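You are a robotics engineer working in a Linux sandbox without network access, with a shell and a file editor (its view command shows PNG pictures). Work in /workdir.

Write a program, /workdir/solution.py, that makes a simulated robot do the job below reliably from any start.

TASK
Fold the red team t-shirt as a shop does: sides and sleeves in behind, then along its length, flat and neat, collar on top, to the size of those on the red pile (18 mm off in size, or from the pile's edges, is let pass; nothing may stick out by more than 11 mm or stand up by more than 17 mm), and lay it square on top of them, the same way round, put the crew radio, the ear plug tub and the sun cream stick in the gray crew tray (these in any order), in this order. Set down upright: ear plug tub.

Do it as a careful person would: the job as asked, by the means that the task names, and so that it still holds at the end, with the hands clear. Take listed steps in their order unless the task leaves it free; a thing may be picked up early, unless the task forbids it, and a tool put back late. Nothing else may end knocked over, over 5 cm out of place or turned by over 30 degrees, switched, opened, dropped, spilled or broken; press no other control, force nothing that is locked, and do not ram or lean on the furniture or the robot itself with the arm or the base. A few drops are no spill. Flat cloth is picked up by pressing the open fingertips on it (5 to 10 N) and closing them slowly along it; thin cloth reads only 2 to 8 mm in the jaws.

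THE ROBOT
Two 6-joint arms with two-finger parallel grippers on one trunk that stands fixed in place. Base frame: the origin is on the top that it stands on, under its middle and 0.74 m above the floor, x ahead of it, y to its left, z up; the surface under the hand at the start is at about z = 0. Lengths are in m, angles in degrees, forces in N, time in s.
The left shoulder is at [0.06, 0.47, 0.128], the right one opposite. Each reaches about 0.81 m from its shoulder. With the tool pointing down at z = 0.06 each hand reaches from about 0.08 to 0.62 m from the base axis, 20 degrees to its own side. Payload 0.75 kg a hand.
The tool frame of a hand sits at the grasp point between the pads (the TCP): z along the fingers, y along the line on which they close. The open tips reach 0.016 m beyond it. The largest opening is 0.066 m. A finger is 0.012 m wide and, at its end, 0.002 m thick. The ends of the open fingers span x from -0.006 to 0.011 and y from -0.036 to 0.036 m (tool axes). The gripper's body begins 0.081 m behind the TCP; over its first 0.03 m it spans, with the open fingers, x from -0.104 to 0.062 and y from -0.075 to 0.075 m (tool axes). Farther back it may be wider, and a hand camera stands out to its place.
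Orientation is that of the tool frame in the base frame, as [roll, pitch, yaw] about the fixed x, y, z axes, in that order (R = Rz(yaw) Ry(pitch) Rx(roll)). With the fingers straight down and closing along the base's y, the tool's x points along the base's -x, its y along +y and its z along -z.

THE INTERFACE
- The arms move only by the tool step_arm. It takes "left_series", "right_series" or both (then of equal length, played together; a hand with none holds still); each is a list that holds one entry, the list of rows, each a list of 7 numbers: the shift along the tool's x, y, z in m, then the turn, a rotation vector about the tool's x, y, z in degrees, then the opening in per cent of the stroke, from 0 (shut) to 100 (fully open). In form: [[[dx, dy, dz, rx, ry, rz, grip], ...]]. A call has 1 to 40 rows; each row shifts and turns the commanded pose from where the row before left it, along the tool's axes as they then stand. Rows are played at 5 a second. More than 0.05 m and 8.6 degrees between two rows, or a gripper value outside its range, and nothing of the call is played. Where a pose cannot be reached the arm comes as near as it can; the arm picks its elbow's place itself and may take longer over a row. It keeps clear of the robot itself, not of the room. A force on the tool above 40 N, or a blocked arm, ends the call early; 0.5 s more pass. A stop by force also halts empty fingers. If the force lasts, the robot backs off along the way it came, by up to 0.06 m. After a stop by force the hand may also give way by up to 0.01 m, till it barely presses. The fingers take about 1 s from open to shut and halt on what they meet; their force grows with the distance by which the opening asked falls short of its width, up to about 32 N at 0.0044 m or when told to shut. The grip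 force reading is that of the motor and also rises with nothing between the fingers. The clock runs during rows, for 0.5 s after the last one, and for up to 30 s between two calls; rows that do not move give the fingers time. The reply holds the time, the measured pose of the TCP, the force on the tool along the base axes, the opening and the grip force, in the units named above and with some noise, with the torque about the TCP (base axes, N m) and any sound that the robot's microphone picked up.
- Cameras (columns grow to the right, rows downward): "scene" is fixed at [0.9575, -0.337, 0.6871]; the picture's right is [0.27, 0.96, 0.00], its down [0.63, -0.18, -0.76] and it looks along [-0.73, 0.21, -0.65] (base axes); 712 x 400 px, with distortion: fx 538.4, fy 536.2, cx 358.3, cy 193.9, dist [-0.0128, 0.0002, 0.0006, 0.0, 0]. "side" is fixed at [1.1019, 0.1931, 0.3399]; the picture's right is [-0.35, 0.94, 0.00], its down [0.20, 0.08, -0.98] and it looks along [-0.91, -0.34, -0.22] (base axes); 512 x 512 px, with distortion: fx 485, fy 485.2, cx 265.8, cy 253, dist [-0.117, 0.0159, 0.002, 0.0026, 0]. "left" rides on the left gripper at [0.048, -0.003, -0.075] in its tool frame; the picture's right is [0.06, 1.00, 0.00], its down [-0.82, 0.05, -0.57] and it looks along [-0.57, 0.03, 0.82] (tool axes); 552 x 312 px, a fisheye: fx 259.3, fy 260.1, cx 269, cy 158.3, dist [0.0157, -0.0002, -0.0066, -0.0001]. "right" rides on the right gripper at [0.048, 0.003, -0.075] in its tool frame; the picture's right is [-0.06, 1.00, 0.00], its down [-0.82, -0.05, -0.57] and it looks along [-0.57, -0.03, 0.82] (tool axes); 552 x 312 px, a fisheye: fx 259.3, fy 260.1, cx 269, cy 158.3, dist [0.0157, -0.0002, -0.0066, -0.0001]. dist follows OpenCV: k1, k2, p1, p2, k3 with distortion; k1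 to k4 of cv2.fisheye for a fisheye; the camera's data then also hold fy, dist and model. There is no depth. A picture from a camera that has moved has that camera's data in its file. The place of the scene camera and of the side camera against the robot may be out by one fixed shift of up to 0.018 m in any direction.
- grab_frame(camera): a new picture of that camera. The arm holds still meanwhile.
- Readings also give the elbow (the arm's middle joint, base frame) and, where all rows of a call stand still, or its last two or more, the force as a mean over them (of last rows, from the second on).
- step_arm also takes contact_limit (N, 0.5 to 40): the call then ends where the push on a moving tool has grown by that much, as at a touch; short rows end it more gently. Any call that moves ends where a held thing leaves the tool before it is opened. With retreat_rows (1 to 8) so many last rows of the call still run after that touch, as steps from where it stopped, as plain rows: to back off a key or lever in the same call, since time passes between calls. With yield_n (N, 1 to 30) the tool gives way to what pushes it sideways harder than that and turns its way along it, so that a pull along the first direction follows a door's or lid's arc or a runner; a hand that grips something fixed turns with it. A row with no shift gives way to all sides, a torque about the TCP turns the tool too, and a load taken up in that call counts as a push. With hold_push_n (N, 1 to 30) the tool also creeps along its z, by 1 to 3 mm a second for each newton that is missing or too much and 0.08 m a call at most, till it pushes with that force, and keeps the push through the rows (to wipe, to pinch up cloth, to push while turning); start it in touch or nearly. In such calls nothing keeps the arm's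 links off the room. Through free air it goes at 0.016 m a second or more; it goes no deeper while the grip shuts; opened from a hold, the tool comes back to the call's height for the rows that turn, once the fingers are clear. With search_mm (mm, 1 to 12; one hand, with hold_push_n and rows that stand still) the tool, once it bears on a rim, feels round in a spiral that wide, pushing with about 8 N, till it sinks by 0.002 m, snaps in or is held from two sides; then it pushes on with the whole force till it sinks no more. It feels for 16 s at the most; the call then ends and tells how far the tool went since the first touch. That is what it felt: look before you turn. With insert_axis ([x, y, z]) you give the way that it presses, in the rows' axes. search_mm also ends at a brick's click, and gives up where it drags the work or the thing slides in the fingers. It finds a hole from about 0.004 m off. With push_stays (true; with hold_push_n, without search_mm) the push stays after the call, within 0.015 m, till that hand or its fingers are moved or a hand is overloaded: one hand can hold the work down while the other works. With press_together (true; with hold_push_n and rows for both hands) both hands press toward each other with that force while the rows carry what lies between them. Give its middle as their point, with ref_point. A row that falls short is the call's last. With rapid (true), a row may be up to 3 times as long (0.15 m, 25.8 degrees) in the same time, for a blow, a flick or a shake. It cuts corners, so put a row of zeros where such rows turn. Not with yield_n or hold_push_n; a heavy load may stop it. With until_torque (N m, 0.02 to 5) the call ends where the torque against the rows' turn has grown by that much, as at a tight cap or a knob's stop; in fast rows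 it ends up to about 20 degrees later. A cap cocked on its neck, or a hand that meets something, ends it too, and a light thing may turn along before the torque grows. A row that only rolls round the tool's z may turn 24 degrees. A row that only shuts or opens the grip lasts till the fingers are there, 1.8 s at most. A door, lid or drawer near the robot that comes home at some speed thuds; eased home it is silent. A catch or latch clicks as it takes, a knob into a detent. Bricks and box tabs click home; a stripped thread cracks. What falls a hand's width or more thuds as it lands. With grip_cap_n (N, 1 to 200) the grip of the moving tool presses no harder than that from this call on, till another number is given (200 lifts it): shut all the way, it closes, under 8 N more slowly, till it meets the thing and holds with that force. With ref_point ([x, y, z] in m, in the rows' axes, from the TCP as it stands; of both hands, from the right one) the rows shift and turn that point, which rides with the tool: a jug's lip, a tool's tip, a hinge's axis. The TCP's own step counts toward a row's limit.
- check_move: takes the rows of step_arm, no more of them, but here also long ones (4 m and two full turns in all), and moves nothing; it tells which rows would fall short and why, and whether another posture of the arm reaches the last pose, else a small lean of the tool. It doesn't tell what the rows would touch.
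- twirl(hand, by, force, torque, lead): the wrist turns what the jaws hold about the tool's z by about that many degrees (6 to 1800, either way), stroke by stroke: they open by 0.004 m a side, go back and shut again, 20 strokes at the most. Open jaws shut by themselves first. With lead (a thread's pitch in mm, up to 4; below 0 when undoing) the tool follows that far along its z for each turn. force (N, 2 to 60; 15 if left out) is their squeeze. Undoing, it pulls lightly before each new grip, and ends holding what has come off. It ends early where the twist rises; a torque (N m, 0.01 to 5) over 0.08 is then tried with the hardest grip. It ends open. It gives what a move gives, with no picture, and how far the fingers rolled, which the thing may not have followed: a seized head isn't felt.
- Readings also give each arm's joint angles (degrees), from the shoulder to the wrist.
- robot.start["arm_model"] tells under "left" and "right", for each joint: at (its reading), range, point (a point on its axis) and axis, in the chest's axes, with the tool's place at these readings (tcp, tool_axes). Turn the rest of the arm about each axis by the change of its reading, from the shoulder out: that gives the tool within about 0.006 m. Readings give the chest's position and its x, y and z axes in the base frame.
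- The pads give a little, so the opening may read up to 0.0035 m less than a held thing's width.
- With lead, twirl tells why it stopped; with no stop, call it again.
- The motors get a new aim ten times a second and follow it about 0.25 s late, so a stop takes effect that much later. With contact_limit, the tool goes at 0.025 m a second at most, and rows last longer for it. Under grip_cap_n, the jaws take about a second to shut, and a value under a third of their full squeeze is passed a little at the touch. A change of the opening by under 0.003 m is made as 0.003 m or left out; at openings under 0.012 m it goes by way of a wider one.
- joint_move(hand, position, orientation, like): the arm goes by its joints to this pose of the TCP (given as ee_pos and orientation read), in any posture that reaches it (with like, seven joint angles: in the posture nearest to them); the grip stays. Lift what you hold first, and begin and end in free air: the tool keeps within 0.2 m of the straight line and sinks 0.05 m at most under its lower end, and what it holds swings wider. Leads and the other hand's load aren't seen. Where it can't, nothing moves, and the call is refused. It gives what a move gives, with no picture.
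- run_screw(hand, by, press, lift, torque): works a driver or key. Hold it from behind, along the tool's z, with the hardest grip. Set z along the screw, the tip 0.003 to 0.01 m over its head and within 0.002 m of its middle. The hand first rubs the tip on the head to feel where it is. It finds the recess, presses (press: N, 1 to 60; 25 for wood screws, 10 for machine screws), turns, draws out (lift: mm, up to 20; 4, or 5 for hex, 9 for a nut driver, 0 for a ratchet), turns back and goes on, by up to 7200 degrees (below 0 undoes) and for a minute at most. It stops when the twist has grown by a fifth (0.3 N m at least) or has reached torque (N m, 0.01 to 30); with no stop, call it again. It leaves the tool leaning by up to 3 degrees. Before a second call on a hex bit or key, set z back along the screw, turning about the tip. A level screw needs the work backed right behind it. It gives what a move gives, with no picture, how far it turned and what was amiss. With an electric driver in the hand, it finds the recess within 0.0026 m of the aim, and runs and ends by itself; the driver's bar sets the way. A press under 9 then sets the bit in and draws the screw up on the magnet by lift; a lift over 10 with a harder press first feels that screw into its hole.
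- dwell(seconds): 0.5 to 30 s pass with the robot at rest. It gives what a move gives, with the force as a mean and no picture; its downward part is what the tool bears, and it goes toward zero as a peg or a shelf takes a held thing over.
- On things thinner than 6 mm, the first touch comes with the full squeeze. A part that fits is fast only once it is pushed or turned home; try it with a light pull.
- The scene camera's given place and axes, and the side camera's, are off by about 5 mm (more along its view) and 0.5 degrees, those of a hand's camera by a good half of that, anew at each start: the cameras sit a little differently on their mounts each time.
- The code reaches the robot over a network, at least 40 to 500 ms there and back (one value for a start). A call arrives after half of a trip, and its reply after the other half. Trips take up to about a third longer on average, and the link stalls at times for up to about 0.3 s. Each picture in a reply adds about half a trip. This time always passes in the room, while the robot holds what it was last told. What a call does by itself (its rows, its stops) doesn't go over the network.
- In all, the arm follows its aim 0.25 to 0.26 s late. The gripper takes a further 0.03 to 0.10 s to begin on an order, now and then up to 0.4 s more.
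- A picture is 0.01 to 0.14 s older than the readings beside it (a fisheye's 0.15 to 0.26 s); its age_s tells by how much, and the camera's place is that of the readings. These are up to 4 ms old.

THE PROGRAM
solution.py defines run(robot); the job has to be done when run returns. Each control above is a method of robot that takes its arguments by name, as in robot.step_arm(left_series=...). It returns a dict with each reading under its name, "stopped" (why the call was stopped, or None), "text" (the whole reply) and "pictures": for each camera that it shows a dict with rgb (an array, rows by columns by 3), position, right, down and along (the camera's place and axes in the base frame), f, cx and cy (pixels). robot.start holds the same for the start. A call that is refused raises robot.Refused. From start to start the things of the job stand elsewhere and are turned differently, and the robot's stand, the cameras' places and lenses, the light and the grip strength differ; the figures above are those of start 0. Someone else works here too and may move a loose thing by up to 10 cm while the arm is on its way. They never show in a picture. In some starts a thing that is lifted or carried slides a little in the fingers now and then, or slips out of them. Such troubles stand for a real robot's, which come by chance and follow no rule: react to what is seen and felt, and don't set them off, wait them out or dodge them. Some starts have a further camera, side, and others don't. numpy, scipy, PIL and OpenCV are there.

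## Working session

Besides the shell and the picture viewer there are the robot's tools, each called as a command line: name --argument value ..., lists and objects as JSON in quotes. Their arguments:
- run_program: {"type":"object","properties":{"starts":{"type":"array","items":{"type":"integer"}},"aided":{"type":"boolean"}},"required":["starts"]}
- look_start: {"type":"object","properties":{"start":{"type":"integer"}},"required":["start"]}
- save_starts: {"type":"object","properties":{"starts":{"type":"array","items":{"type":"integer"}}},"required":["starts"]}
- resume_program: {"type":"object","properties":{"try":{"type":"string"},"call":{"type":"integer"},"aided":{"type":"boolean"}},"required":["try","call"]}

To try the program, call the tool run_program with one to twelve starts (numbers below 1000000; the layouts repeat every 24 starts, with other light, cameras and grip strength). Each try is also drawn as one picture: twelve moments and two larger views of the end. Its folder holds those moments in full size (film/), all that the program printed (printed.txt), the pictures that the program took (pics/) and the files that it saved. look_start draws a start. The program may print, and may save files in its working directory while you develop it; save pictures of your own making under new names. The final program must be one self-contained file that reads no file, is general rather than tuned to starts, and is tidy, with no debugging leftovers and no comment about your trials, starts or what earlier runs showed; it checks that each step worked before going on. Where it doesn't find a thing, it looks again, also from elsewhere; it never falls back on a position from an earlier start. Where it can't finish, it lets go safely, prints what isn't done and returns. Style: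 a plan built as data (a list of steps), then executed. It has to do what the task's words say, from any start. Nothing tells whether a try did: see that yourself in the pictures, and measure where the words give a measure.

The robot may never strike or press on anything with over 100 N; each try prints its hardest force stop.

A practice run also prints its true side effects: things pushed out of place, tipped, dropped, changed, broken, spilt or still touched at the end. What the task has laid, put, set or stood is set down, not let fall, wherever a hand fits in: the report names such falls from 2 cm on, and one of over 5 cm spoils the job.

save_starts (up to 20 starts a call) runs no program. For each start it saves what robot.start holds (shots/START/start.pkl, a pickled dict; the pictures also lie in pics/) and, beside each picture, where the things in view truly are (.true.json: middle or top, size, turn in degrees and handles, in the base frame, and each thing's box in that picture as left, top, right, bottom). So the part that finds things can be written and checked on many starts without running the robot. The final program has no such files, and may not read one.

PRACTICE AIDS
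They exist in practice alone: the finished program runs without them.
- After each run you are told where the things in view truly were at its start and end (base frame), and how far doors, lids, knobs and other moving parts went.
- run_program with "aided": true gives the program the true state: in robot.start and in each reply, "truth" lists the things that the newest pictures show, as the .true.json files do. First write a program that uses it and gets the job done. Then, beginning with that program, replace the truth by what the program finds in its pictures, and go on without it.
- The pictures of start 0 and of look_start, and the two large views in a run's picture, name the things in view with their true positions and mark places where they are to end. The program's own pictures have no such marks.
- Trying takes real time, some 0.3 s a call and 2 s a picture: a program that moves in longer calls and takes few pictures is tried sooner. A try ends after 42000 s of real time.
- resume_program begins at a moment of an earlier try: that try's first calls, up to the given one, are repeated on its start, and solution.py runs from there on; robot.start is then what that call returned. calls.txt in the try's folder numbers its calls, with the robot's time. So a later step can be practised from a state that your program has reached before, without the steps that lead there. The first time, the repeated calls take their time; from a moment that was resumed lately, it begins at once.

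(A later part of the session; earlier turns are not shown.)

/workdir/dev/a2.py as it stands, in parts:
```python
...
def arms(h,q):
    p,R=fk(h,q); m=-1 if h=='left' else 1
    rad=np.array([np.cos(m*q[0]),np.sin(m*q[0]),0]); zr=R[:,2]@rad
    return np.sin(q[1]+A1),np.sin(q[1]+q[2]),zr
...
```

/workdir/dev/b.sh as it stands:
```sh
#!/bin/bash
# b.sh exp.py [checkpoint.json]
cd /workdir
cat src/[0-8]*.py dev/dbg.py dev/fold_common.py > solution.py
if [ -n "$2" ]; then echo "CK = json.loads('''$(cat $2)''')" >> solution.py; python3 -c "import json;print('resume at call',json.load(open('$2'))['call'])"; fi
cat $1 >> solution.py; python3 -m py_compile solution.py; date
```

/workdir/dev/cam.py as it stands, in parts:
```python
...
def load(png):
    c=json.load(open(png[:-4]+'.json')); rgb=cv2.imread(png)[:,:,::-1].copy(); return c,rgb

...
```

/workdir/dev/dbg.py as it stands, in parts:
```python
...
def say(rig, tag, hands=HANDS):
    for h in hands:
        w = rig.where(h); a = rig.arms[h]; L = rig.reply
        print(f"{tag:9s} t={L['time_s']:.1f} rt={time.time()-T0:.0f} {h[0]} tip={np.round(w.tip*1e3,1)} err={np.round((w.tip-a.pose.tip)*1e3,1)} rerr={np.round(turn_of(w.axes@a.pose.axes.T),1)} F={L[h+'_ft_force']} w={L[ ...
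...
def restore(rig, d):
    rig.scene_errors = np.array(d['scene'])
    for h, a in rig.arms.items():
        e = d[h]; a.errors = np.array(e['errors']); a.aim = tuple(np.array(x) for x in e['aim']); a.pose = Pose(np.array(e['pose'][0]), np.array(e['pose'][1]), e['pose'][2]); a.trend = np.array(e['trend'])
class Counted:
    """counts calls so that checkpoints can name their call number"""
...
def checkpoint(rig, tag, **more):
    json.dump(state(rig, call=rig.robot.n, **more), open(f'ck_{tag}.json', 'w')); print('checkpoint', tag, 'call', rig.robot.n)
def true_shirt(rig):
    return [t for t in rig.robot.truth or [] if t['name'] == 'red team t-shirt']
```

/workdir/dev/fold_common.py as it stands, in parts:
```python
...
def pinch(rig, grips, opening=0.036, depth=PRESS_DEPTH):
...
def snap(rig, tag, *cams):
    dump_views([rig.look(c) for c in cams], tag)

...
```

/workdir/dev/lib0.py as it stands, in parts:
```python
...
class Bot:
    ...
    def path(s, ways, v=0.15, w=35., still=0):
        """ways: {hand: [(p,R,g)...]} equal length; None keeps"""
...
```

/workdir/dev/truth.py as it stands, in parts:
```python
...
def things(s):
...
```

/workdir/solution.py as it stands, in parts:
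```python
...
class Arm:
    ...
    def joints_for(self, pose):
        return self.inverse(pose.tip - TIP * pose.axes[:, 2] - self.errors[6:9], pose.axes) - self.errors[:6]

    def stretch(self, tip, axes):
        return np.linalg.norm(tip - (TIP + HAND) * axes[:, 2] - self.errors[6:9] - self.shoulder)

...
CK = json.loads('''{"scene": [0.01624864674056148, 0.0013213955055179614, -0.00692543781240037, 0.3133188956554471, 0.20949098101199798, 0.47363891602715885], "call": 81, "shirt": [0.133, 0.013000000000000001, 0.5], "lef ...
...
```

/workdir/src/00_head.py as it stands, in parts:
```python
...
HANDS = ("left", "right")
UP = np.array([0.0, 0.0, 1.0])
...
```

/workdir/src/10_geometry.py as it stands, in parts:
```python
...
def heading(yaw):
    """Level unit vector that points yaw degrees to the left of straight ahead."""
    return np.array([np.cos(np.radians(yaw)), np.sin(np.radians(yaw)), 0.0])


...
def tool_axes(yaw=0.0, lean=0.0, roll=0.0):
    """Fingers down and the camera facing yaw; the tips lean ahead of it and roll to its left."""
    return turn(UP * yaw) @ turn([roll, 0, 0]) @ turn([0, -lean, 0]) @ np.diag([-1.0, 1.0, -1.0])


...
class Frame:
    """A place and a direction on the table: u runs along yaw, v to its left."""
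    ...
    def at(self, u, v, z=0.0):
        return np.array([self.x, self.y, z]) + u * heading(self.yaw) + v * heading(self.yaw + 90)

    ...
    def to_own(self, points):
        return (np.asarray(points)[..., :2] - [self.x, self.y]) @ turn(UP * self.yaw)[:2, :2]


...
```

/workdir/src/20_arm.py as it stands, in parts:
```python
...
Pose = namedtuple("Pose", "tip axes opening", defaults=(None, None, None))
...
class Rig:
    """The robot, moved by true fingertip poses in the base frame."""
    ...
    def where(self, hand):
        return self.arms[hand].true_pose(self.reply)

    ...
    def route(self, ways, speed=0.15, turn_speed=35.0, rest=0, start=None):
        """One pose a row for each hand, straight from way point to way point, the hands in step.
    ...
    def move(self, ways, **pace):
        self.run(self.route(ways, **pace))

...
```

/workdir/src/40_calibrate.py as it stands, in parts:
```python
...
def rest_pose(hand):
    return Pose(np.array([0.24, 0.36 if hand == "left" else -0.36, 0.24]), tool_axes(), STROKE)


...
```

View /workdir/view/a.png

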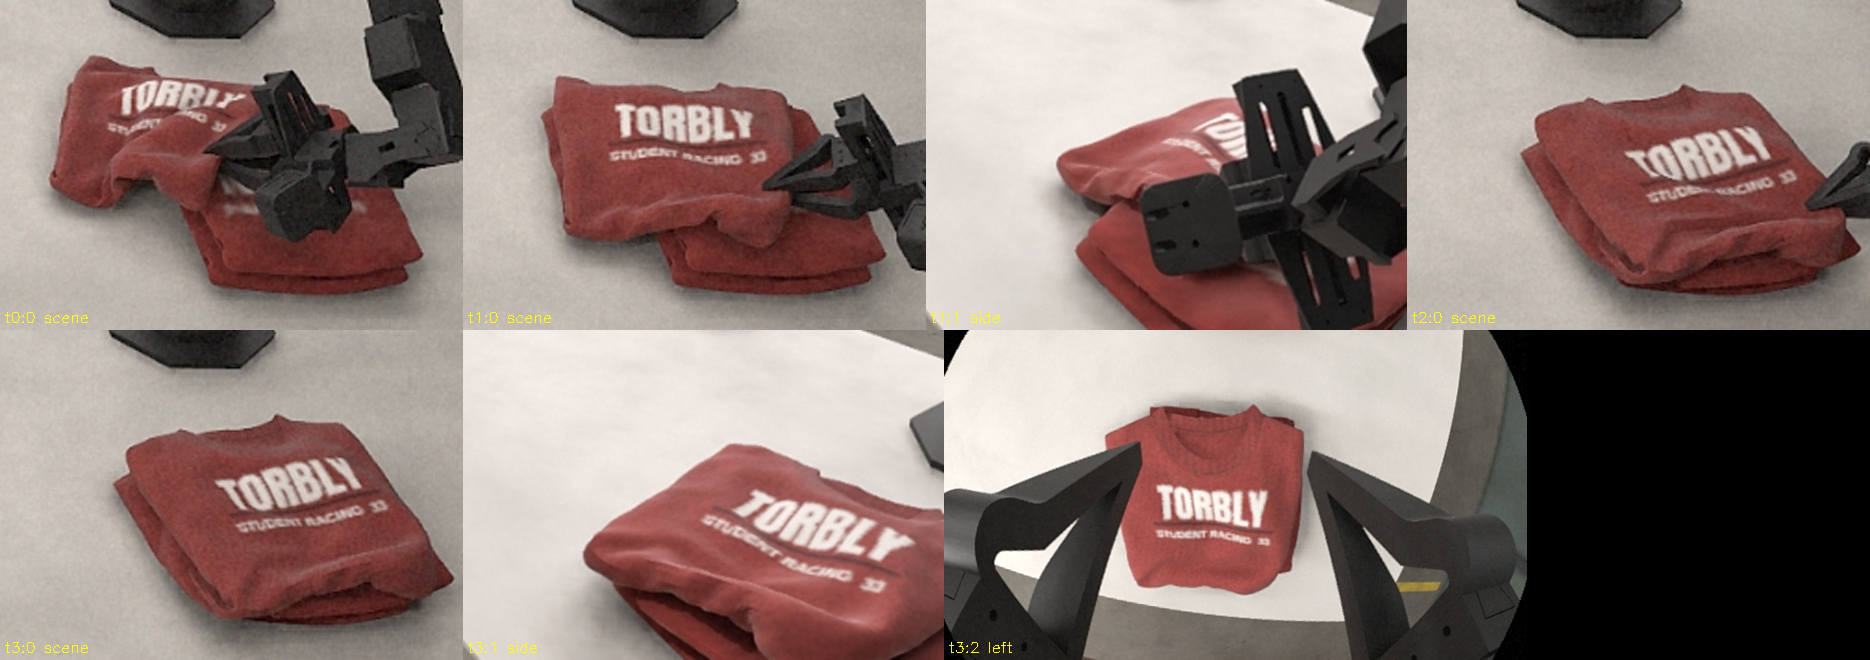

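```bash
cd /workdir
cat >> dev/fold_common.py <<'EOF'

def whip(rig, shirt, tag, slow, fast, u_f=0.26, v=0.082, lean=25, opening=0.04):
    def both(u, z, spread=0.002):
        return {h: Pose(shirt.at(u, a.side * (v + spread), z), tool_axes(shirt.yaw - 90 * a.side, lean), 0) for h, a in rig.arms.items()}
    pinch(rig, both(u_f, 0.005, 0), opening)
    pts = [both(u_f + du, z) for du, z in slow]
    rows = rig.route({h: [p[h] for p in pts] for h in HANDS}, speed=0.2)
    pts = [both(u_f + du, z) for du, z in fast]
    t = rig.reply['time_s']
    rig.run({h: rows[h] + [p[h] for p in pts] for h in HANDS}, rapid=True)
    say(rig, 'down'); print('rows', len(rows['left']) + len(pts), 'took', rig.reply['time_s'] - t)
    out = heading(shirt.yaw)
    rig.move({h: [Pose(p.tip + 0.004 * out, None, 0.020), Pose(p.tip + 0.012 * out, None, 0.028), Pose(p.tip + 0.022 * out + 0.006 * UP), Pose(p.tip + 0.03 * out + 0.03 * UP), Pose(p.tip + 0.02 * out + 0.12 * UP)] for h, p in pts[-1].items()}, speed=0.12)
    rig.move({h: [rest_pose(h)] for h in HANDS}, speed=0.22)
    snap(rig, tag + '_end', 'scene', 'side'); print(true_shirt(rig))
EOF
cat > dev/e22.py <<'EOF'
def run(robot):
    rig = Rig(Counted(robot, CK['call'])); restore(rig, CK)
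    shirt = Frame(0.136, 0.012, -0.4)
    whip(rig, shirt, 'f', [(0, .012), (-.015, .05), (-.07, .11), (-.14, .15), (-.21, .16)], [(-.17, .16), (-.04, .165), (.10, .14), (.17, .085), (.195, .04), (.20, .02)])
    checkpoint(rig, 'f')
EOF
dev/b.sh dev/e22.py runs/011_start15/ck_l.json
```

```text
resume at call 81
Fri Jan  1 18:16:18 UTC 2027
```

resume_program --try "011_start15" --call 81 --aided true

```text
start 15: the program ran to its end; ended at 154 s after 8 calls; force stops 0; side effects: none; picture: runs/025_start15/film.png
truly, at the start (base frame, m): red team t-shirt middle [0.371, 0.05, 0.002], its own corners (two of the hem, then the upper outer ends) [[0.631, -0.132, 0.002], [0.631, 0.232, 0.003], [0.244, 0.324, 0.003], [0.244, -0.224, 0.003]], the middle of its top edge [0.147, 0.05, 0.002], 100% lying open; crew radio middle [0.566, -0.198, 0.015], turned 71.0 degrees; gray crew tray top [0.385, -0.35, 0.004], turned 90.0 degrees; ear plug tub middle [0.586, -0.372, 0.023], turned 115.0 degrees; sun cream stick middle [0.516, -0.395, 0.035], turned 90.0 degrees; folded team t-shirt middle [0.414, 0.472, 0.031], turned 95.0 degrees; folded team t-shirt middle [0.414, 0.466, 0.01], turned 92.0 degrees; gray crew tray middle [0.385, -0.35, 0.015], turned 90.0 degrees
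truly, at the end (base frame, m): red team t-shirt middle [0.496, 0.02, 0.012], its own corners (two of the hem, then the upper outer ends) [[0.43, -0.043, 0.001], [0.417, 0.085, 0.001], [0.434, 0.008, 0.015], [0.451, 0.045, 0.01]], the middle of its top edge [0.367, 0.032, 0.002], 33% lying open; crew radio middle [0.566, -0.198, 0.015], turned 71.0 degrees; gray crew tray top [0.385, -0.35, 0.004], turned 90.0 degrees; ear plug tub middle [0.586, -0.372, 0.023], turned 115.0 degrees; sun cream stick middle [0.516, -0.395, 0.035], turned 90.0 degrees; gray crew tray middle [0.385, -0.35, 0.015], turned 90.0 degrees; folded team t-shirt middle [0.414, 0.472, 0.031], turned 95.0 degrees; folded team t-shirt middle [0.414, 0.466, 0.01], turned 92.0 degrees
above     t=138.0 rt=4 l tip=[395.2  94.3  30.2] err=[-1.3  2.1  0.2] rerr=[ 0.1 -0.1  0.1] F=[1.3, -0.6, 3.8] w=0.0397 g=0.0
above     t=138.0 rt=4 r tip=[394.8 -70.7  33.3] err=[-0.6  1.1  3.3] rerr=[-0.1 -0.1  0. ] F=[1.0, 1.2, 2.1] w=0.0401 g=0.1
closed    t=141.6 rt=46 l tip=[397.6  89.3   6.5] err=[ 1.  -2.8  9.3] rerr=[-0.8 -0.7  0.5] F=[-1.5, 0.9, 7.8] w=0.0072 g=4.9
closed    t=141.6 rt=46 r tip=[397.1 -65.6   7.8] err=[ 1.7  6.2 10.6] rerr=[ 1.2 -0.8 -0.3] F=[1.0, 0.7, 8.9] w=0.0072 g=6.5
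closed2   t=142.8 rt=64 l tip=[395.7  91.7  10.4] err=[-0.9 -0.5  2.4] rerr=[ 0.  -0.   0.1] F=[0.5, 0.1, -4.3] w=0.0063 g=2.4
closed2   t=142.8 rt=64 r tip=[394.1 -69.9   9.5] err=[-1.4  1.9  1.5] rerr=[ 0.1 -0.1  0.4] F=[0.3, 0.8, -4.1] w=0.0059 g=4.2
down      t=147.2 rt=117 l tip=[596.9  95.1  23.7] err=[0.4 2.3 3.7] rerr=[-0.2 -0.2 -0.2] F=[-0.8, 0.1, 3.8] w=0.004 g=22.2
down      t=147.2 rt=117 r tip=[592.5 -72.1  21.4] err=[-2.9  3.1  1.4] rerr=[-0.1  0.2  0.2] F=[-5.5, -3.8, 1.8] w=0.0055 g=3.4
rows 17 took 4.399999999999977
[{'name': 'red team t-shirt', 'centre': [0.496, 0.02, 0.012], 'corners': [[0.391, 0.15, 0.008], [0.371, -0.088, 0.008], [0.595, -0.096, 0.014], [0.608, 0.119, 0.023]], 'top_z': 0.036, 'own_corners': [[0.43, -0.043, 0.001], [0.417, 0.085, 0.001], [0.434, 0.008, 0.015], [0.451, 0.045, 0.01]], 'lies_open': 0.33, 'neck': [0.367, 0.032, 0.002]}]
checkpoint f call 89
```

```bash
cd /workdir && B=0.28,0.68,-0.2,0.2 CR=0.05 python3 dev/sv.py 025 a 2 400 f_end
```

```text
(no output)
```

View /workdir/view/a.png

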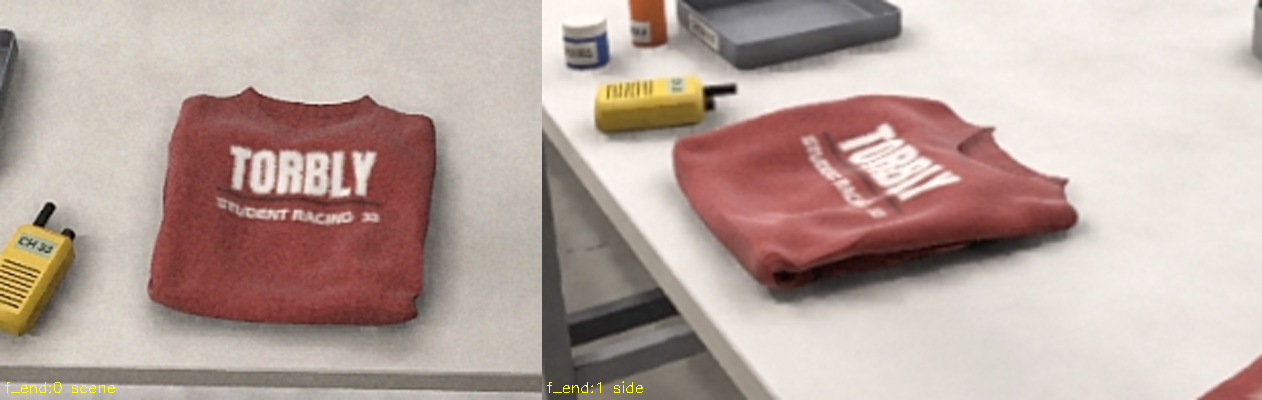

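```bash
cd /workdir; python3 - <<'EOF'
import pickle,numpy as np,sys
sys.path.insert(0,'dev'); from truth import things
s=pickle.load(open('shots/15/start.pkl','rb'))
m=s['arm_model']['left']
for j in (m['joints'] if isinstance(m,dict) and 'joints' in m else m): print(j if not isinstance(m,dict) or 'joints' in m else (j,m[j]))
for k in range(24):
    T=things(k); sh=T['red team t-shirt']
    f=lambda n: (T[n]['centre'][:2],T[n]['yaw']) if n in T else None
    print(k,sh['own_corners'][0][0],sh['centre'][1],'radio',f('crew radio'),'tub',f('ear plug tub') and f('ear plug tub')[0],'stick',f('sun cream stick') and f('sun cream stick')[0])
EOF
```

```text
('at', [-0.06, -3.78, 0.0, 99.2, -0.14, 85.37, -0.19])
('range', [[-175.0, 175.0], [-104.0, 70.0], [0.0, 0.0], [2.0, 178.0], [-175.0, 175.0], [-105.0, 126.0], [-175.0, 175.0]])
('point', [[0.06, 0.47, -0.048], [0.06, 0.47, 0.0], [0.06, 0.47, 0.0], [0.0996, 0.47, 0.3033], [0.2988, 0.4703, 0.2844], [0.3983, 0.4704, 0.275], [0.3969, 0.4706, 0.1703]])
('axis', [[0.0, 0.0, -1.0], [-0.0011, 1.0, 0.0], [0.0, 0.0, 0.0], [-0.0011, 1.0, 0.0], [-0.9955, -0.0011, 0.0944], [-0.0008, 1.0, 0.0025], [0.0138, -0.0025, 0.9999]])
('slides', [False, False, False, False, False, False, False])
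('tcp', [0.3956, 0.4709, 0.0753])
('tool_axes', [[-0.9999, 0.0017, 0.013], [0.0018, 1.0, 0.0025], [-0.013, 0.0025, -0.9999]])
0 0.581 0.1 radio ([0.506, -0.208], 96.0) tub [0.49, -0.286] stick [0.475, -0.392]
1 0.581 0.05 radio ([0.417, -0.208], 77.0) tub [0.501, -0.335] stick [0.539, -0.415]
2 0.581 0.0 radio ([0.384, -0.236], 80.0) tub [0.477, -0.397] stick [0.53, -0.316]
3 0.581 0.1 radio ([0.499, -0.222], 85.0) tub [0.527, -0.3] stick [0.49, -0.369]
4 0.581 0.05 radio ([0.504, -0.226], 84.0) tub [0.504, -0.359] stick [0.48, -0.448]
5 0.581 0.05 radio ([0.503, -0.244], 109.0) tub [0.556, -0.337] stick [0.512, -0.41]
6 0.581 0.05 radio ([0.505, -0.224], 74.0) tub [0.508, -0.324] stick [0.516, -0.421]
7 0.631 0.05 radio ([0.572, -0.248], 88.0) tub [0.521, -0.332] stick [0.578, -0.406]
8 0.581 0.05 radio ([0.502, -0.259], 82.0) tub [0.541, -0.353] stick [0.482, -0.428]
9 0.631 0.1 radio ([0.572, -0.193], 92.0) tub [0.528, -0.337] stick [0.548, -0.406]
10 0.581 0.05 radio ([0.517, -0.218], 97.0) tub [0.475, -0.324] stick [0.548, -0.419]
11 0.581 0.1 radio ([0.523, -0.219], 91.0) tub [0.53, -0.288] stick [0.504, -0.351]
12 0.581 0.05 radio ([0.506, -0.24], 97.0) tub [0.471, -0.339] stick [0.522, -0.433]
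13 0.631 0.05 radio ([0.547, -0.202], 97.0) tub [0.565, -0.281] stick [0.557, -0.417]
14 0.581 0.0 radio ([0.389, -0.239], 91.0) tub [0.55, -0.398] stick [0.525, -0.329]
15 0.631 0.05 radio ([0.566, -0.198], 71.0) tub [0.586, -0.372] stick [0.516, -0.395]
16 0.581 0.05 radio ([0.372, -0.196], 69.0) tub [0.492, -0.316] stick [0.476, -0.453]
17 0.581 0.05 radio ([0.422, -0.208], 80.0) tub [0.53, -0.242] stick [0.476, -0.404]
18 0.581 0.0 radio ([0.463, -0.238], 105.0) tub [0.528, -0.411] stick [0.464, -0.324]
19 0.631 0.05 radio ([0.562, -0.198], 100.0) tub [0.589, -0.319] stick [0.559, -0.413]
20 0.581 0.1 radio ([0.508, -0.21], 91.0) tub [0.491, -0.293] stick [0.391, -0.425]
21 0.581 0.05 radio ([0.514, -0.242], 125.0) tub [0.507, -0.368] stick [0.541, -0.437]
22 0.631 0.05 radio ([0.521, -0.218], 91.0) tub [0.531, -0.315] stick [0.542, -0.429]
23 0.631 0.1 radio ([0.563, -0.211], 76.0) tub [0.532, -0.333] stick [0.547, -0.407]
```

```bash
cd /workdir && cat >> dev/fold_common.py <<'EOF'

def end_axes(arm, yaw, lean=45, toe=25):
    return tool_axes(yaw + arm.side * (90 - toe), 0, -arm.side * lean)

def end_scoop(rig, frame, v=0.078, under=0.025, w=0.05, lean=45, toe=25, run_in=0.075):
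    """frame: middle of the hem half's end"""
    def lower(arm, s, z):
        A = end_axes(arm, frame.yaw, lean, toe)
        tip = frame.at(under, arm.side * (v + 0.012), z) + s * heading(frame.yaw - arm.side * toe)
        return Pose(tip - arm.side * A[:, 1] * w / 2, A, w)
    rig.move({h: [lower(a, -run_in - 0.02, 0.10), lower(a, -run_in - 0.005, 0.015)] for h, a in rig.arms.items()}, speed=0.2, rest=1)
    rows = rig.route({h: [lower(a, -run_in, -0.003), lower(a, 0, -0.003)] for h, a in rig.arms.items()}, speed=0.08)
    for h in rows:
        p = rows[h][-1]
        rows[h] += [p._replace(opening=o) for o in [0.042, 0.034, 0.026, 0.018]]
        rows[h] += [p._replace(opening=0, tip=p.tip + 0.0002 * (-1) ** i * UP) for i in range(4)]
    rig.run(rows)
    say(rig, 'closed')
    return {h: frame.to_own(rig.where(h).tip) for h in HANDS}
EOF
cat > dev/e23.py <<'EOF'
def run(robot):
    rig = Rig(Counted(robot, CK['call'])); restore(rig, CK)
    end = Frame(0.39, 0.014, -2.0)
    held = end_scoop(rig, end); print(held)
    snap(rig, 't0', 'scene', 'side')
    def both(frame, du, z, spread=0.003, lean=45):
        return {h: Pose(frame.at(held[h][0] + du, held[h][1] + a.side * spread, z), end_axes(a, frame.yaw, lean), 0) for h, a in rig.arms.items()}
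    def ways(points): return {h: [p[h] for p in points] for h in HANDS}
    rig.move(ways([both(end, 0.0, 0.04), both(end, 0.02, 0.10, lean=40), both(end, 0.07, 0.17, lean=30), both(end, 0.10, 0.22, lean=25)]), speed=0.17)
    say(rig, 'up'); snap(rig, 't1', 'scene', 'side')
    goal = Frame(0.25, 0.08, 0)
    R = 0.17
    rig.move(ways([both(goal, R, R + 0.04, lean=25)]), speed=0.17, rest=1)
    snap(rig, 't2', 'scene', 'side')
    rig.move(ways([both(goal, R, R + 0.005, lean=25)] + [both(goal, R * (1 - np.cos(np.radians(t))), 0.016 + (R - 0.02) * np.sin(np.radians(t)), lean=45 - t / 4.5) for t in (70, 45, 20, 0)]), speed=0.15)
    say(rig, 'down'); snap(rig, 't3', 'scene', 'side')
    def away(h):
        p = rig.arms[h].pose; out = -heading(goal.yaw - rig.arms[h].side * 25)
        return [Pose(p.tip + 0.001 * UP, None, 0.022), Pose(p.tip + 0.003 * UP + 0.008 * out, None, 0.03), Pose(p.tip + 0.005 * UP + 0.085 * out), Pose(p.tip + 0.08 * UP + 0.09 * out)]
    rig.move({h: away(h) for h in HANDS}, speed=0.12)
    rig.move({h: [rest_pose(h)] for h in HANDS}, speed=0.22)
    snap(rig, 't4', 'scene', 'side'); print(true_shirt(rig))
EOF
dev/b.sh dev/e23.py runs/015_start15/ck_f.json
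```

```text
resume at call 97
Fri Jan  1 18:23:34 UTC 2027
```

resume_program --try "015_start15" --call 97 --aided true

```text
start 15: the program crashed; ended at 164 s after 1 calls; force stops 0; side effects: none; picture: runs/026_start15/film.png
truly, at the start (base frame, m): red team t-shirt middle [0.371, 0.05, 0.002], its own corners (two of the hem, then the upper outer ends) [[0.631, -0.132, 0.002], [0.631, 0.232, 0.003], [0.244, 0.324, 0.003], [0.244, -0.224, 0.003]], the middle of its top edge [0.147, 0.05, 0.002], 100% lying open; crew radio middle [0.566, -0.198, 0.015], turned 71.0 degrees; gray crew tray top [0.385, -0.35, 0.004], turned 90.0 degrees; ear plug tub middle [0.586, -0.372, 0.023], turned 115.0 degrees; sun cream stick middle [0.516, -0.395, 0.035], turned 90.0 degrees; folded team t-shirt middle [0.414, 0.472, 0.031], turned 95.0 degrees; folded team t-shirt middle [0.414, 0.466, 0.01], turned 92.0 degrees; gray crew tray middle [0.385, -0.35, 0.015], turned 90.0 degrees
truly, at the end (base frame, m): red team t-shirt middle [0.479, 0.012, 0.012], its own corners (two of the hem, then the upper outer ends) [[0.419, -0.053, 0.001], [0.412, 0.067, 0.001], [0.415, -0.002, 0.015], [0.434, 0.036, 0.012]], the middle of its top edge [0.352, 0.016, 0.002], 32% lying open; crew radio middle [0.566, -0.198, 0.015], turned 71.0 degrees; gray crew tray top [0.385, -0.35, 0.004], turned 90.0 degrees; ear plug tub middle [0.586, -0.372, 0.023], turned 115.0 degrees; sun cream stick middle [0.516, -0.395, 0.035], turned 90.0 degrees; gray crew tray middle [0.385, -0.35, 0.015], turned 90.0 degrees; folded team t-shirt middle [0.414, 0.472, 0.031], turned 95.0 degrees; folded team t-shirt middle [0.414, 0.466, 0.01], turned 92.0 degrees
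Traceback (most recent call last):
  File "solution.py", line 660, in run
    held = end_scoop(rig, end); print(held)
  File "solution.py", line 647, in end_scoop
    rig.move({h: [lower(a, -run_in - 0.02, 0.10), lower(a, -run_in - 0.005, 0.015)] for h, a in rig.arms.items()}, speed=0.2, rest=1)
    ~~~~~~~~^^^^^^^^^^^^^^^^^^^^^^^^^^^^^^^^^^^^^^^^^^^^^^^^^^^^^^^^^^^^^^^^^^^^^^^^^^^^^^^^^^^^^^^^^^^^^^^^^^^^^^^^^^^^^^^^^^^^^^^^^
  File "solution.py", line 256, in move
    self.run(self.route(ways, **pace))
    ~~~~~~~~^^^^^^^^^^^^^^^^^^^^^^^^^^
  File "solution.py", line 253, in run
    raise Failed(f"the move ended early: {stopped}")
<run_path>.Failed: the move ended early: out of reach
```

```bash
cd /workdir && B=0.2,0.6,-0.13,0.22 CR=0.2 python3 dev/sv.py 026 a 5 330 t0 t1 t2 t3 t4
```

```text
Traceback (most recent call last):
  File "/workdir/dev/sv.py", line 11, in <module>
    p=it.split(':'); vs=pickle.load(open(f'{d}/{p[0]}.pkl','rb'))
                                    ~~~~^^^^^^^^^^^^^^^^^^^^^^^^
FileNotFoundError: [Errno 2] No such file or directory: 'runs/026_start15/t0.pkl'
```

View /workdir/view/a.png

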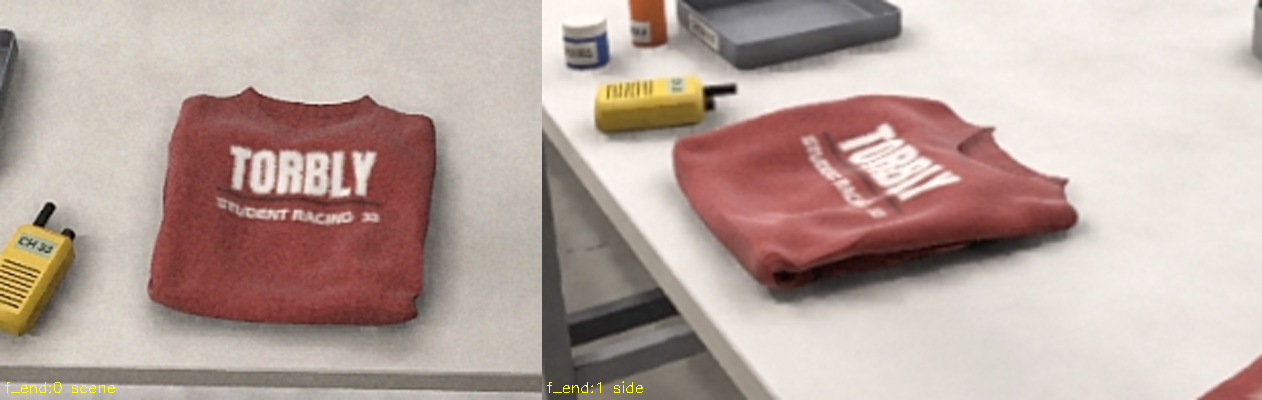

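```bash
cd /workdir && tail -3 runs/026_start15/calls.txt | cut -c1-600; cat > /tmp/t.py <<'EOF'
import runpy, numpy as np, pickle
g=runpy.run_path('/workdir/solution.py'); globals().update(g)
class R: start=pickle.load(open('/workdir/shots/15/start.pkl','rb'))
rig=Rig(R); restore(rig,CK)
frame=Frame(0.39,0.014,-2)
def lower(arm,s,z,toe=25,v=.078,under=.025,w=.05):
    A=end_axes(arm,frame.yaw,45,toe); tip=frame.at(under,arm.side*(v+.012),z)+s*heading(frame.yaw-arm.side*toe)
    return Pose(tip-arm.side*A[:,1]*w/2,A,w)
rows=rig.route({h:[lower(a,-.095,.1),lower(a,-.08,.015)] for h,a in rig.arms.items()},speed=.2)
for h in rows:
    for p in rows[h][::3]: print(h,p.tip,rig.arms[h].joints_for(p).round(0),round(rig.arms[h].stretch(p.tip,p.axes),3))
EOF
python3 /tmp/t.py
```

```text
96 159.9 s grab_frame
97 160.5 s grab_frame
98 164.1 s step_arm
left [0.2491 0.3415 0.2298] [-33. -27. 112.   0.  94. -38.] 0.386
left [0.2764 0.2861 0.1992] [-38. -25. 118.  -1.  74. -58.] 0.362
left [0.3037 0.2306 0.1686] [-46. -20. 123.   4.  52. -83.] 0.34
left [0.331  0.1751 0.1381] [ -54.  -11.  126.   27.   34. -124.] 0.33
left [0.3537 0.1359 0.0893] [ -59.    2.  126.   63.   27. -173.] 0.33
right [ 0.2484 -0.3389  0.2298] [ 33. -27. 113.   4.  91.  41.] 0.383
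right [ 0.2736 -0.2757  0.1992] [ 40. -24. 118.   4.  71.  64.] 0.362
right [ 0.2987 -0.2124  0.1686] [ 50. -18. 122.  -5.  51.  94.] 0.344
right [ 0.3239 -0.1492  0.1381] [ 59.  -7. 122. -30.  37. 139.] 0.345
right [ 0.3453 -0.1051  0.0893] [ 64.   7. 119. -59.  33. 181.] 0.356
```

```bash
cd /workdir && sed -i 's/toe=25/toe=40/g' dev/fold_common.py && sed -i 's/side \* 25/side * 40/' dev/e23.py && sed -i 's/(v + 0.012), z)/(v + 0.008), z)/' dev/fold_common.py && dev/b.sh dev/e23.py runs/015_start15/ck_f.json && sed -i 's/toe=25/toe=40/' /tmp/t.py && python3 /tmp/t.py
```

```text
resume at call 97
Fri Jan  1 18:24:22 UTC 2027
left [0.2521 0.3395 0.2278] [-32. -26. 112.  -1.  93. -37.] 0.386
left [0.2883 0.2779 0.1911] [-35. -23. 119.  -6.  70. -52.] 0.359
left [0.3245 0.2164 0.1544] [-41. -17. 125.  -6.  43. -70.] 0.331
left [0.3607 0.1548 0.1177] [ -49.   -6.  128.   21.   16. -114.] 0.319
left [0.3718 0.1448 0.0327] [-48.   9. 131. 136.   8. 131.] 0.305
right [ 0.2511 -0.3364  0.2278] [ 32. -27. 113.   5.  90.  40.] 0.383
right [ 0.2844 -0.2658  0.1911] [ 38. -23. 119.   8.  67.  59.] 0.357
right [ 0.3176 -0.1951  0.1544] [ 46. -16. 124.   2.  40.  85.] 0.335
right [ 0.3509 -0.1244  0.1177] [ 55.  -2. 124. -39.  20. 145.] 0.336
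right [ 0.3627 -0.1152  0.0327] [  54.   12.  127.  -99.   13. -155.] 0.323
```

resume_program --try "015_start15" --call 97 --aided true

```text
start 15: the program crashed; ended at 164 s after 1 calls; force stops 0; side effects: none; picture: runs/027_start15/film.png
truly, at the start (base frame, m): red team t-shirt middle [0.371, 0.05, 0.002], its own corners (two of the hem, then the upper outer ends) [[0.631, -0.132, 0.002], [0.631, 0.232, 0.003], [0.244, 0.324, 0.003], [0.244, -0.224, 0.003]], the middle of its top edge [0.147, 0.05, 0.002], 100% lying open; crew radio middle [0.566, -0.198, 0.015], turned 71.0 degrees; gray crew tray top [0.385, -0.35, 0.004], turned 90.0 degrees; ear plug tub middle [0.586, -0.372, 0.023], turned 115.0 degrees; sun cream stick middle [0.516, -0.395, 0.035], turned 90.0 degrees; folded team t-shirt middle [0.414, 0.472, 0.031], turned 95.0 degrees; folded team t-shirt middle [0.414, 0.466, 0.01], turned 92.0 degrees; gray crew tray middle [0.385, -0.35, 0.015], turned 90.0 degrees
truly, at the end (base frame, m): red team t-shirt middle [0.479, 0.012, 0.012], its own corners (two of the hem, then the upper outer ends) [[0.419, -0.053, 0.001], [0.412, 0.067, 0.001], [0.415, -0.002, 0.015], [0.434, 0.036, 0.012]], the middle of its top edge [0.352, 0.016, 0.002], 32% lying open; crew radio middle [0.566, -0.198, 0.015], turned 71.0 degrees; gray crew tray top [0.385, -0.35, 0.004], turned 90.0 degrees; ear plug tub middle [0.586, -0.372, 0.023], turned 115.0 degrees; sun cream stick middle [0.516, -0.395, 0.035], turned 90.0 degrees; gray crew tray middle [0.385, -0.35, 0.015], turned 90.0 degrees; folded team t-shirt middle [0.414, 0.466, 0.01], turned 92.0 degrees; folded team t-shirt middle [0.414, 0.472, 0.031], turned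 95.0 degrees
Traceback (most recent call last):
  File "solution.py", line 660, in run
    held = end_scoop(rig, end); print(held)
  File "solution.py", line 647, in end_scoop
    rig.move({h: [lower(a, -run_in - 0.02, 0.10), lower(a, -run_in - 0.005, 0.015)] for h, a in rig.arms.items()}, speed=0.2, rest=1)
    ~~~~~~~~^^^^^^^^^^^^^^^^^^^^^^^^^^^^^^^^^^^^^^^^^^^^^^^^^^^^^^^^^^^^^^^^^^^^^^^^^^^^^^^^^^^^^^^^^^^^^^^^^^^^^^^^^^^^^^^^^^^^^^^^^
  File "solution.py", line 256, in move
    self.run(self.route(ways, **pace))
    ~~~~~~~~^^^^^^^^^^^^^^^^^^^^^^^^^^
  File "solution.py", line 253, in run
    raise Failed(f"the move ended early: {stopped}")
<run_path>.Failed: the move ended early: out of reach
```

```bash
cd /workdir && rm view/a.png; B=0.2,0.6,-0.13,0.22 CR=0.2 python3 dev/sv.py 027 a 5 330 t0 t1 t2 t3 t4
```

```text
Traceback (most recent call last):
  File "/workdir/dev/sv.py", line 11, in <module>
    p=it.split(':'); vs=pickle.load(open(f'{d}/{p[0]}.pkl','rb'))
                                    ~~~~^^^^^^^^^^^^^^^^^^^^^^^^
FileNotFoundError: [Errno 2] No such file or directory: 'runs/027_start15/t0.pkl'
```

View /workdir/view/a.png

```text
The path /workdir/view/a.png does not exist. Please provide a valid path.
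```

```bash
cd /workdir && cat >> dev/fold_common.py <<'EOF'

def side_axes(arm, yaw, roll=40, lean=0):
    return tool_axes(yaw, lean, -arm.side * roll)

def side_scoop(rig, frame, v=0.1075, under=0.02, w=0.05, roll=40, outside=0.03):
    def lower(arm, s, z):
        A = side_axes(arm, frame.yaw, roll)
        return Pose(frame.at(0, arm.side * (v + s), z) - arm.side * A[:, 1] * w / 2, A, w)
    rig.move({h: [lower(a, outside + 0.01, 0.10), lower(a, outside + 0.003, 0.015)] for h, a in rig.arms.items()}, speed=0.2, rest=1)
    rows = rig.route({h: [lower(a, outside, -0.003), lower(a, -under, -0.003)] for h, a in rig.arms.items()}, speed=0.08)
    for h in rows:
        p = rows[h][-1]
        rows[h] += [p._replace(opening=o) for o in [0.042, 0.034, 0.026, 0.018]]
        rows[h] += [p._replace(opening=0, tip=p.tip + 0.0002 * (-1) ** i * UP) for i in range(4)]
    rig.run(rows)
    say(rig, 'closed')
    return {h: frame.to_own(rig.where(h).tip) for h in HANDS}
EOF
cat > dev/e23.py <<'EOF'
def run(robot):
    rig = Rig(Counted(robot, CK['call'])); restore(rig, CK)
    end = Frame(0.42, 0.010, -2.0)
    held = side_scoop(rig, end, under=0.016); print(held)
    snap(rig, 't0', 'scene', 'side')
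    def both(frame, du, z, spread=0.003, lean=0):
        return {h: Pose(frame.at(du, held[h][1] + a.side * spread, z), side_axes(a, frame.yaw, 40, lean), 0) for h, a in rig.arms.items()}
    def ways(points): return {h: [p[h] for p in points] for h in HANDS}
    rig.move(ways([both(end, 0.0, 0.04), both(end, 0.01, 0.10), both(end, 0.04, 0.17), both(end, 0.05, 0.22)]), speed=0.17)
    say(rig, 'up'); snap(rig, 't1', 'scene', 'side')
    goal = Frame(0.25, 0.05, 0)
    R = 0.18
    rig.move(ways([both(goal, R, R + 0.04)]), speed=0.17, rest=1)
    snap(rig, 't2', 'scene', 'side')
    rig.move(ways([both(goal, R, R + 0.005)] + [both(goal, R * (1 - np.cos(np.radians(t))), 0.016 + (R - 0.02) * np.sin(np.radians(t))) for t in (70, 45, 20, 0)]), speed=0.15)
    say(rig, 'down'); snap(rig, 't3', 'scene', 'side')
    def away(h):
        p = rig.arms[h].pose; out = heading(goal.yaw + rig.arms[h].side * 90)
        return [Pose(p.tip + 0.001 * UP, None, 0.022), Pose(p.tip + 0.003 * UP + 0.008 * out, None, 0.03), Pose(p.tip + 0.005 * UP + 0.06 * out), Pose(p.tip + 0.08 * UP + 0.08 * out)]
    rig.move({h: away(h) for h in HANDS}, speed=0.12)
    rig.move({h: [rest_pose(h)] for h in HANDS}, speed=0.22)
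    snap(rig, 't4', 'scene', 'side'); print(true_shirt(rig))
EOF
dev/b.sh dev/e23.py runs/015_start15/ck_f.json
```

```text
resume at call 97
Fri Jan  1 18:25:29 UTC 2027
```

resume_program --try "015_start15" --call 97 --aided true

```text
start 15: the program ran to its end; ended at 186 s after 17 calls; force stops 0; side effects: none; picture: runs/028_start15/film.png
truly, at the start (base frame, m): red team t-shirt middle [0.371, 0.05, 0.002], its own corners (two of the hem, then the upper outer ends) [[0.631, -0.132, 0.002], [0.631, 0.232, 0.003], [0.244, 0.324, 0.003], [0.244, -0.224, 0.003]], the middle of its top edge [0.147, 0.05, 0.002], 100% lying open; crew radio middle [0.566, -0.198, 0.015], turned 71.0 degrees; gray crew tray top [0.385, -0.35, 0.004], turned 90.0 degrees; ear plug tub middle [0.586, -0.372, 0.023], turned 115.0 degrees; sun cream stick middle [0.516, -0.395, 0.035], turned 90.0 degrees; folded team t-shirt middle [0.414, 0.472, 0.031], turned 95.0 degrees; folded team t-shirt middle [0.414, 0.466, 0.01], turned 92.0 degrees; gray crew tray middle [0.385, -0.35, 0.015], turned 90.0 degrees
truly, at the end (base frame, m): red team t-shirt middle [0.283, 0.052, 0.017], its own corners (two of the hem, then the upper outer ends) [[0.233, -0.024, 0.001], [0.237, 0.122, 0.002], [0.241, 0.041, 0.013], [0.259, 0.075, 0.015]], the middle of its top edge [0.171, 0.052, 0.002], 27% lying open; crew radio middle [0.566, -0.198, 0.015], turned 71.0 degrees; gray crew tray top [0.385, -0.35, 0.004], turned 90.0 degrees; ear plug tub middle [0.586, -0.372, 0.023], turned 115.0 degrees; sun cream stick middle [0.516, -0.395, 0.035], turned 90.0 degrees; gray crew tray middle [0.385, -0.35, 0.015], turned 90.0 degrees; folded team t-shirt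 middle [0.414, 0.472, 0.031], turned 95.0 degrees; folded team t-shirt middle [0.414, 0.466, 0.01], turned 92.0 degrees
closed    t=169.4 rt=70 l tip=[421.1  79.2  13.8] err=[-1.4 -3.1  1. ] rerr=[ 0.  -0.2 -0.1] F=[-1.6, 0.0, 1.1] w=0.007 g=9.5
closed    t=169.4 rt=70 r tip=[418.5 -58.6  15. ] err=[1.  3.7 2.2] rerr=[ 0.1 -0.4 -0.2] F=[0.1, -0.4, 1.6] w=0.0122 g=21.3
{'left': array([-0.0013,  0.0692]), 'right': array([ 0.0009, -0.0686])}
up        t=172.8 rt=127 l tip=[468.2  77.4 222.3] err=[-4.3 -3.   2.3] rerr=[-0.1  0.2 -0.5] F=[-8.7, 4.6, -3.8] w=0.0067 g=8.6
up        t=172.8 rt=127 r tip=[463.  -60.5 219.7] err=[-4.5  2.9 -0.3] rerr=[-0.   0.2  0.1] F=[-9.1, -4.9, -4.0] w=0.012 g=21.8
down      t=179.3 rt=227 l tip=[247.2 120.4  18.4] err=[-2.8 -1.7  2.4] rerr=[ 0.1 -0.  -0.3] F=[0.9, -1.0, 3.6] w=0.0067 g=8.8
down      t=179.3 rt=227 r tip=[249.  -18.9  17.3] err=[-1.   2.7  1.3] rerr=[ 0.1 -0.2  0. ] F=[0.4, 2.8, 3.1] w=0.012 g=21.8
[{'name': 'red team t-shirt', 'centre': [0.283, 0.052, 0.017], 'corners': [[0.378, 0.162, 0.007], [0.189, 0.162, 0.005], [0.189, -0.068, 0.004], [0.372, -0.058, 0.01]], 'top_z': 0.058, 'own_corners': [[0.233, -0.024, 0.001], [0.237, 0.122, 0.002], [0.241, 0.041, 0.013], [0.259, 0.075, 0.015]], 'lies_open': 0.27, 'neck': [0.171, 0.052, 0.002]}]
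```

```bash
cd /workdir && B=0.18,0.6,-0.13,0.2 CR=0.2 python3 dev/sv.py 028 a 5 330 t0 t1 t2 t3 t4
```

```text
(no output)
```

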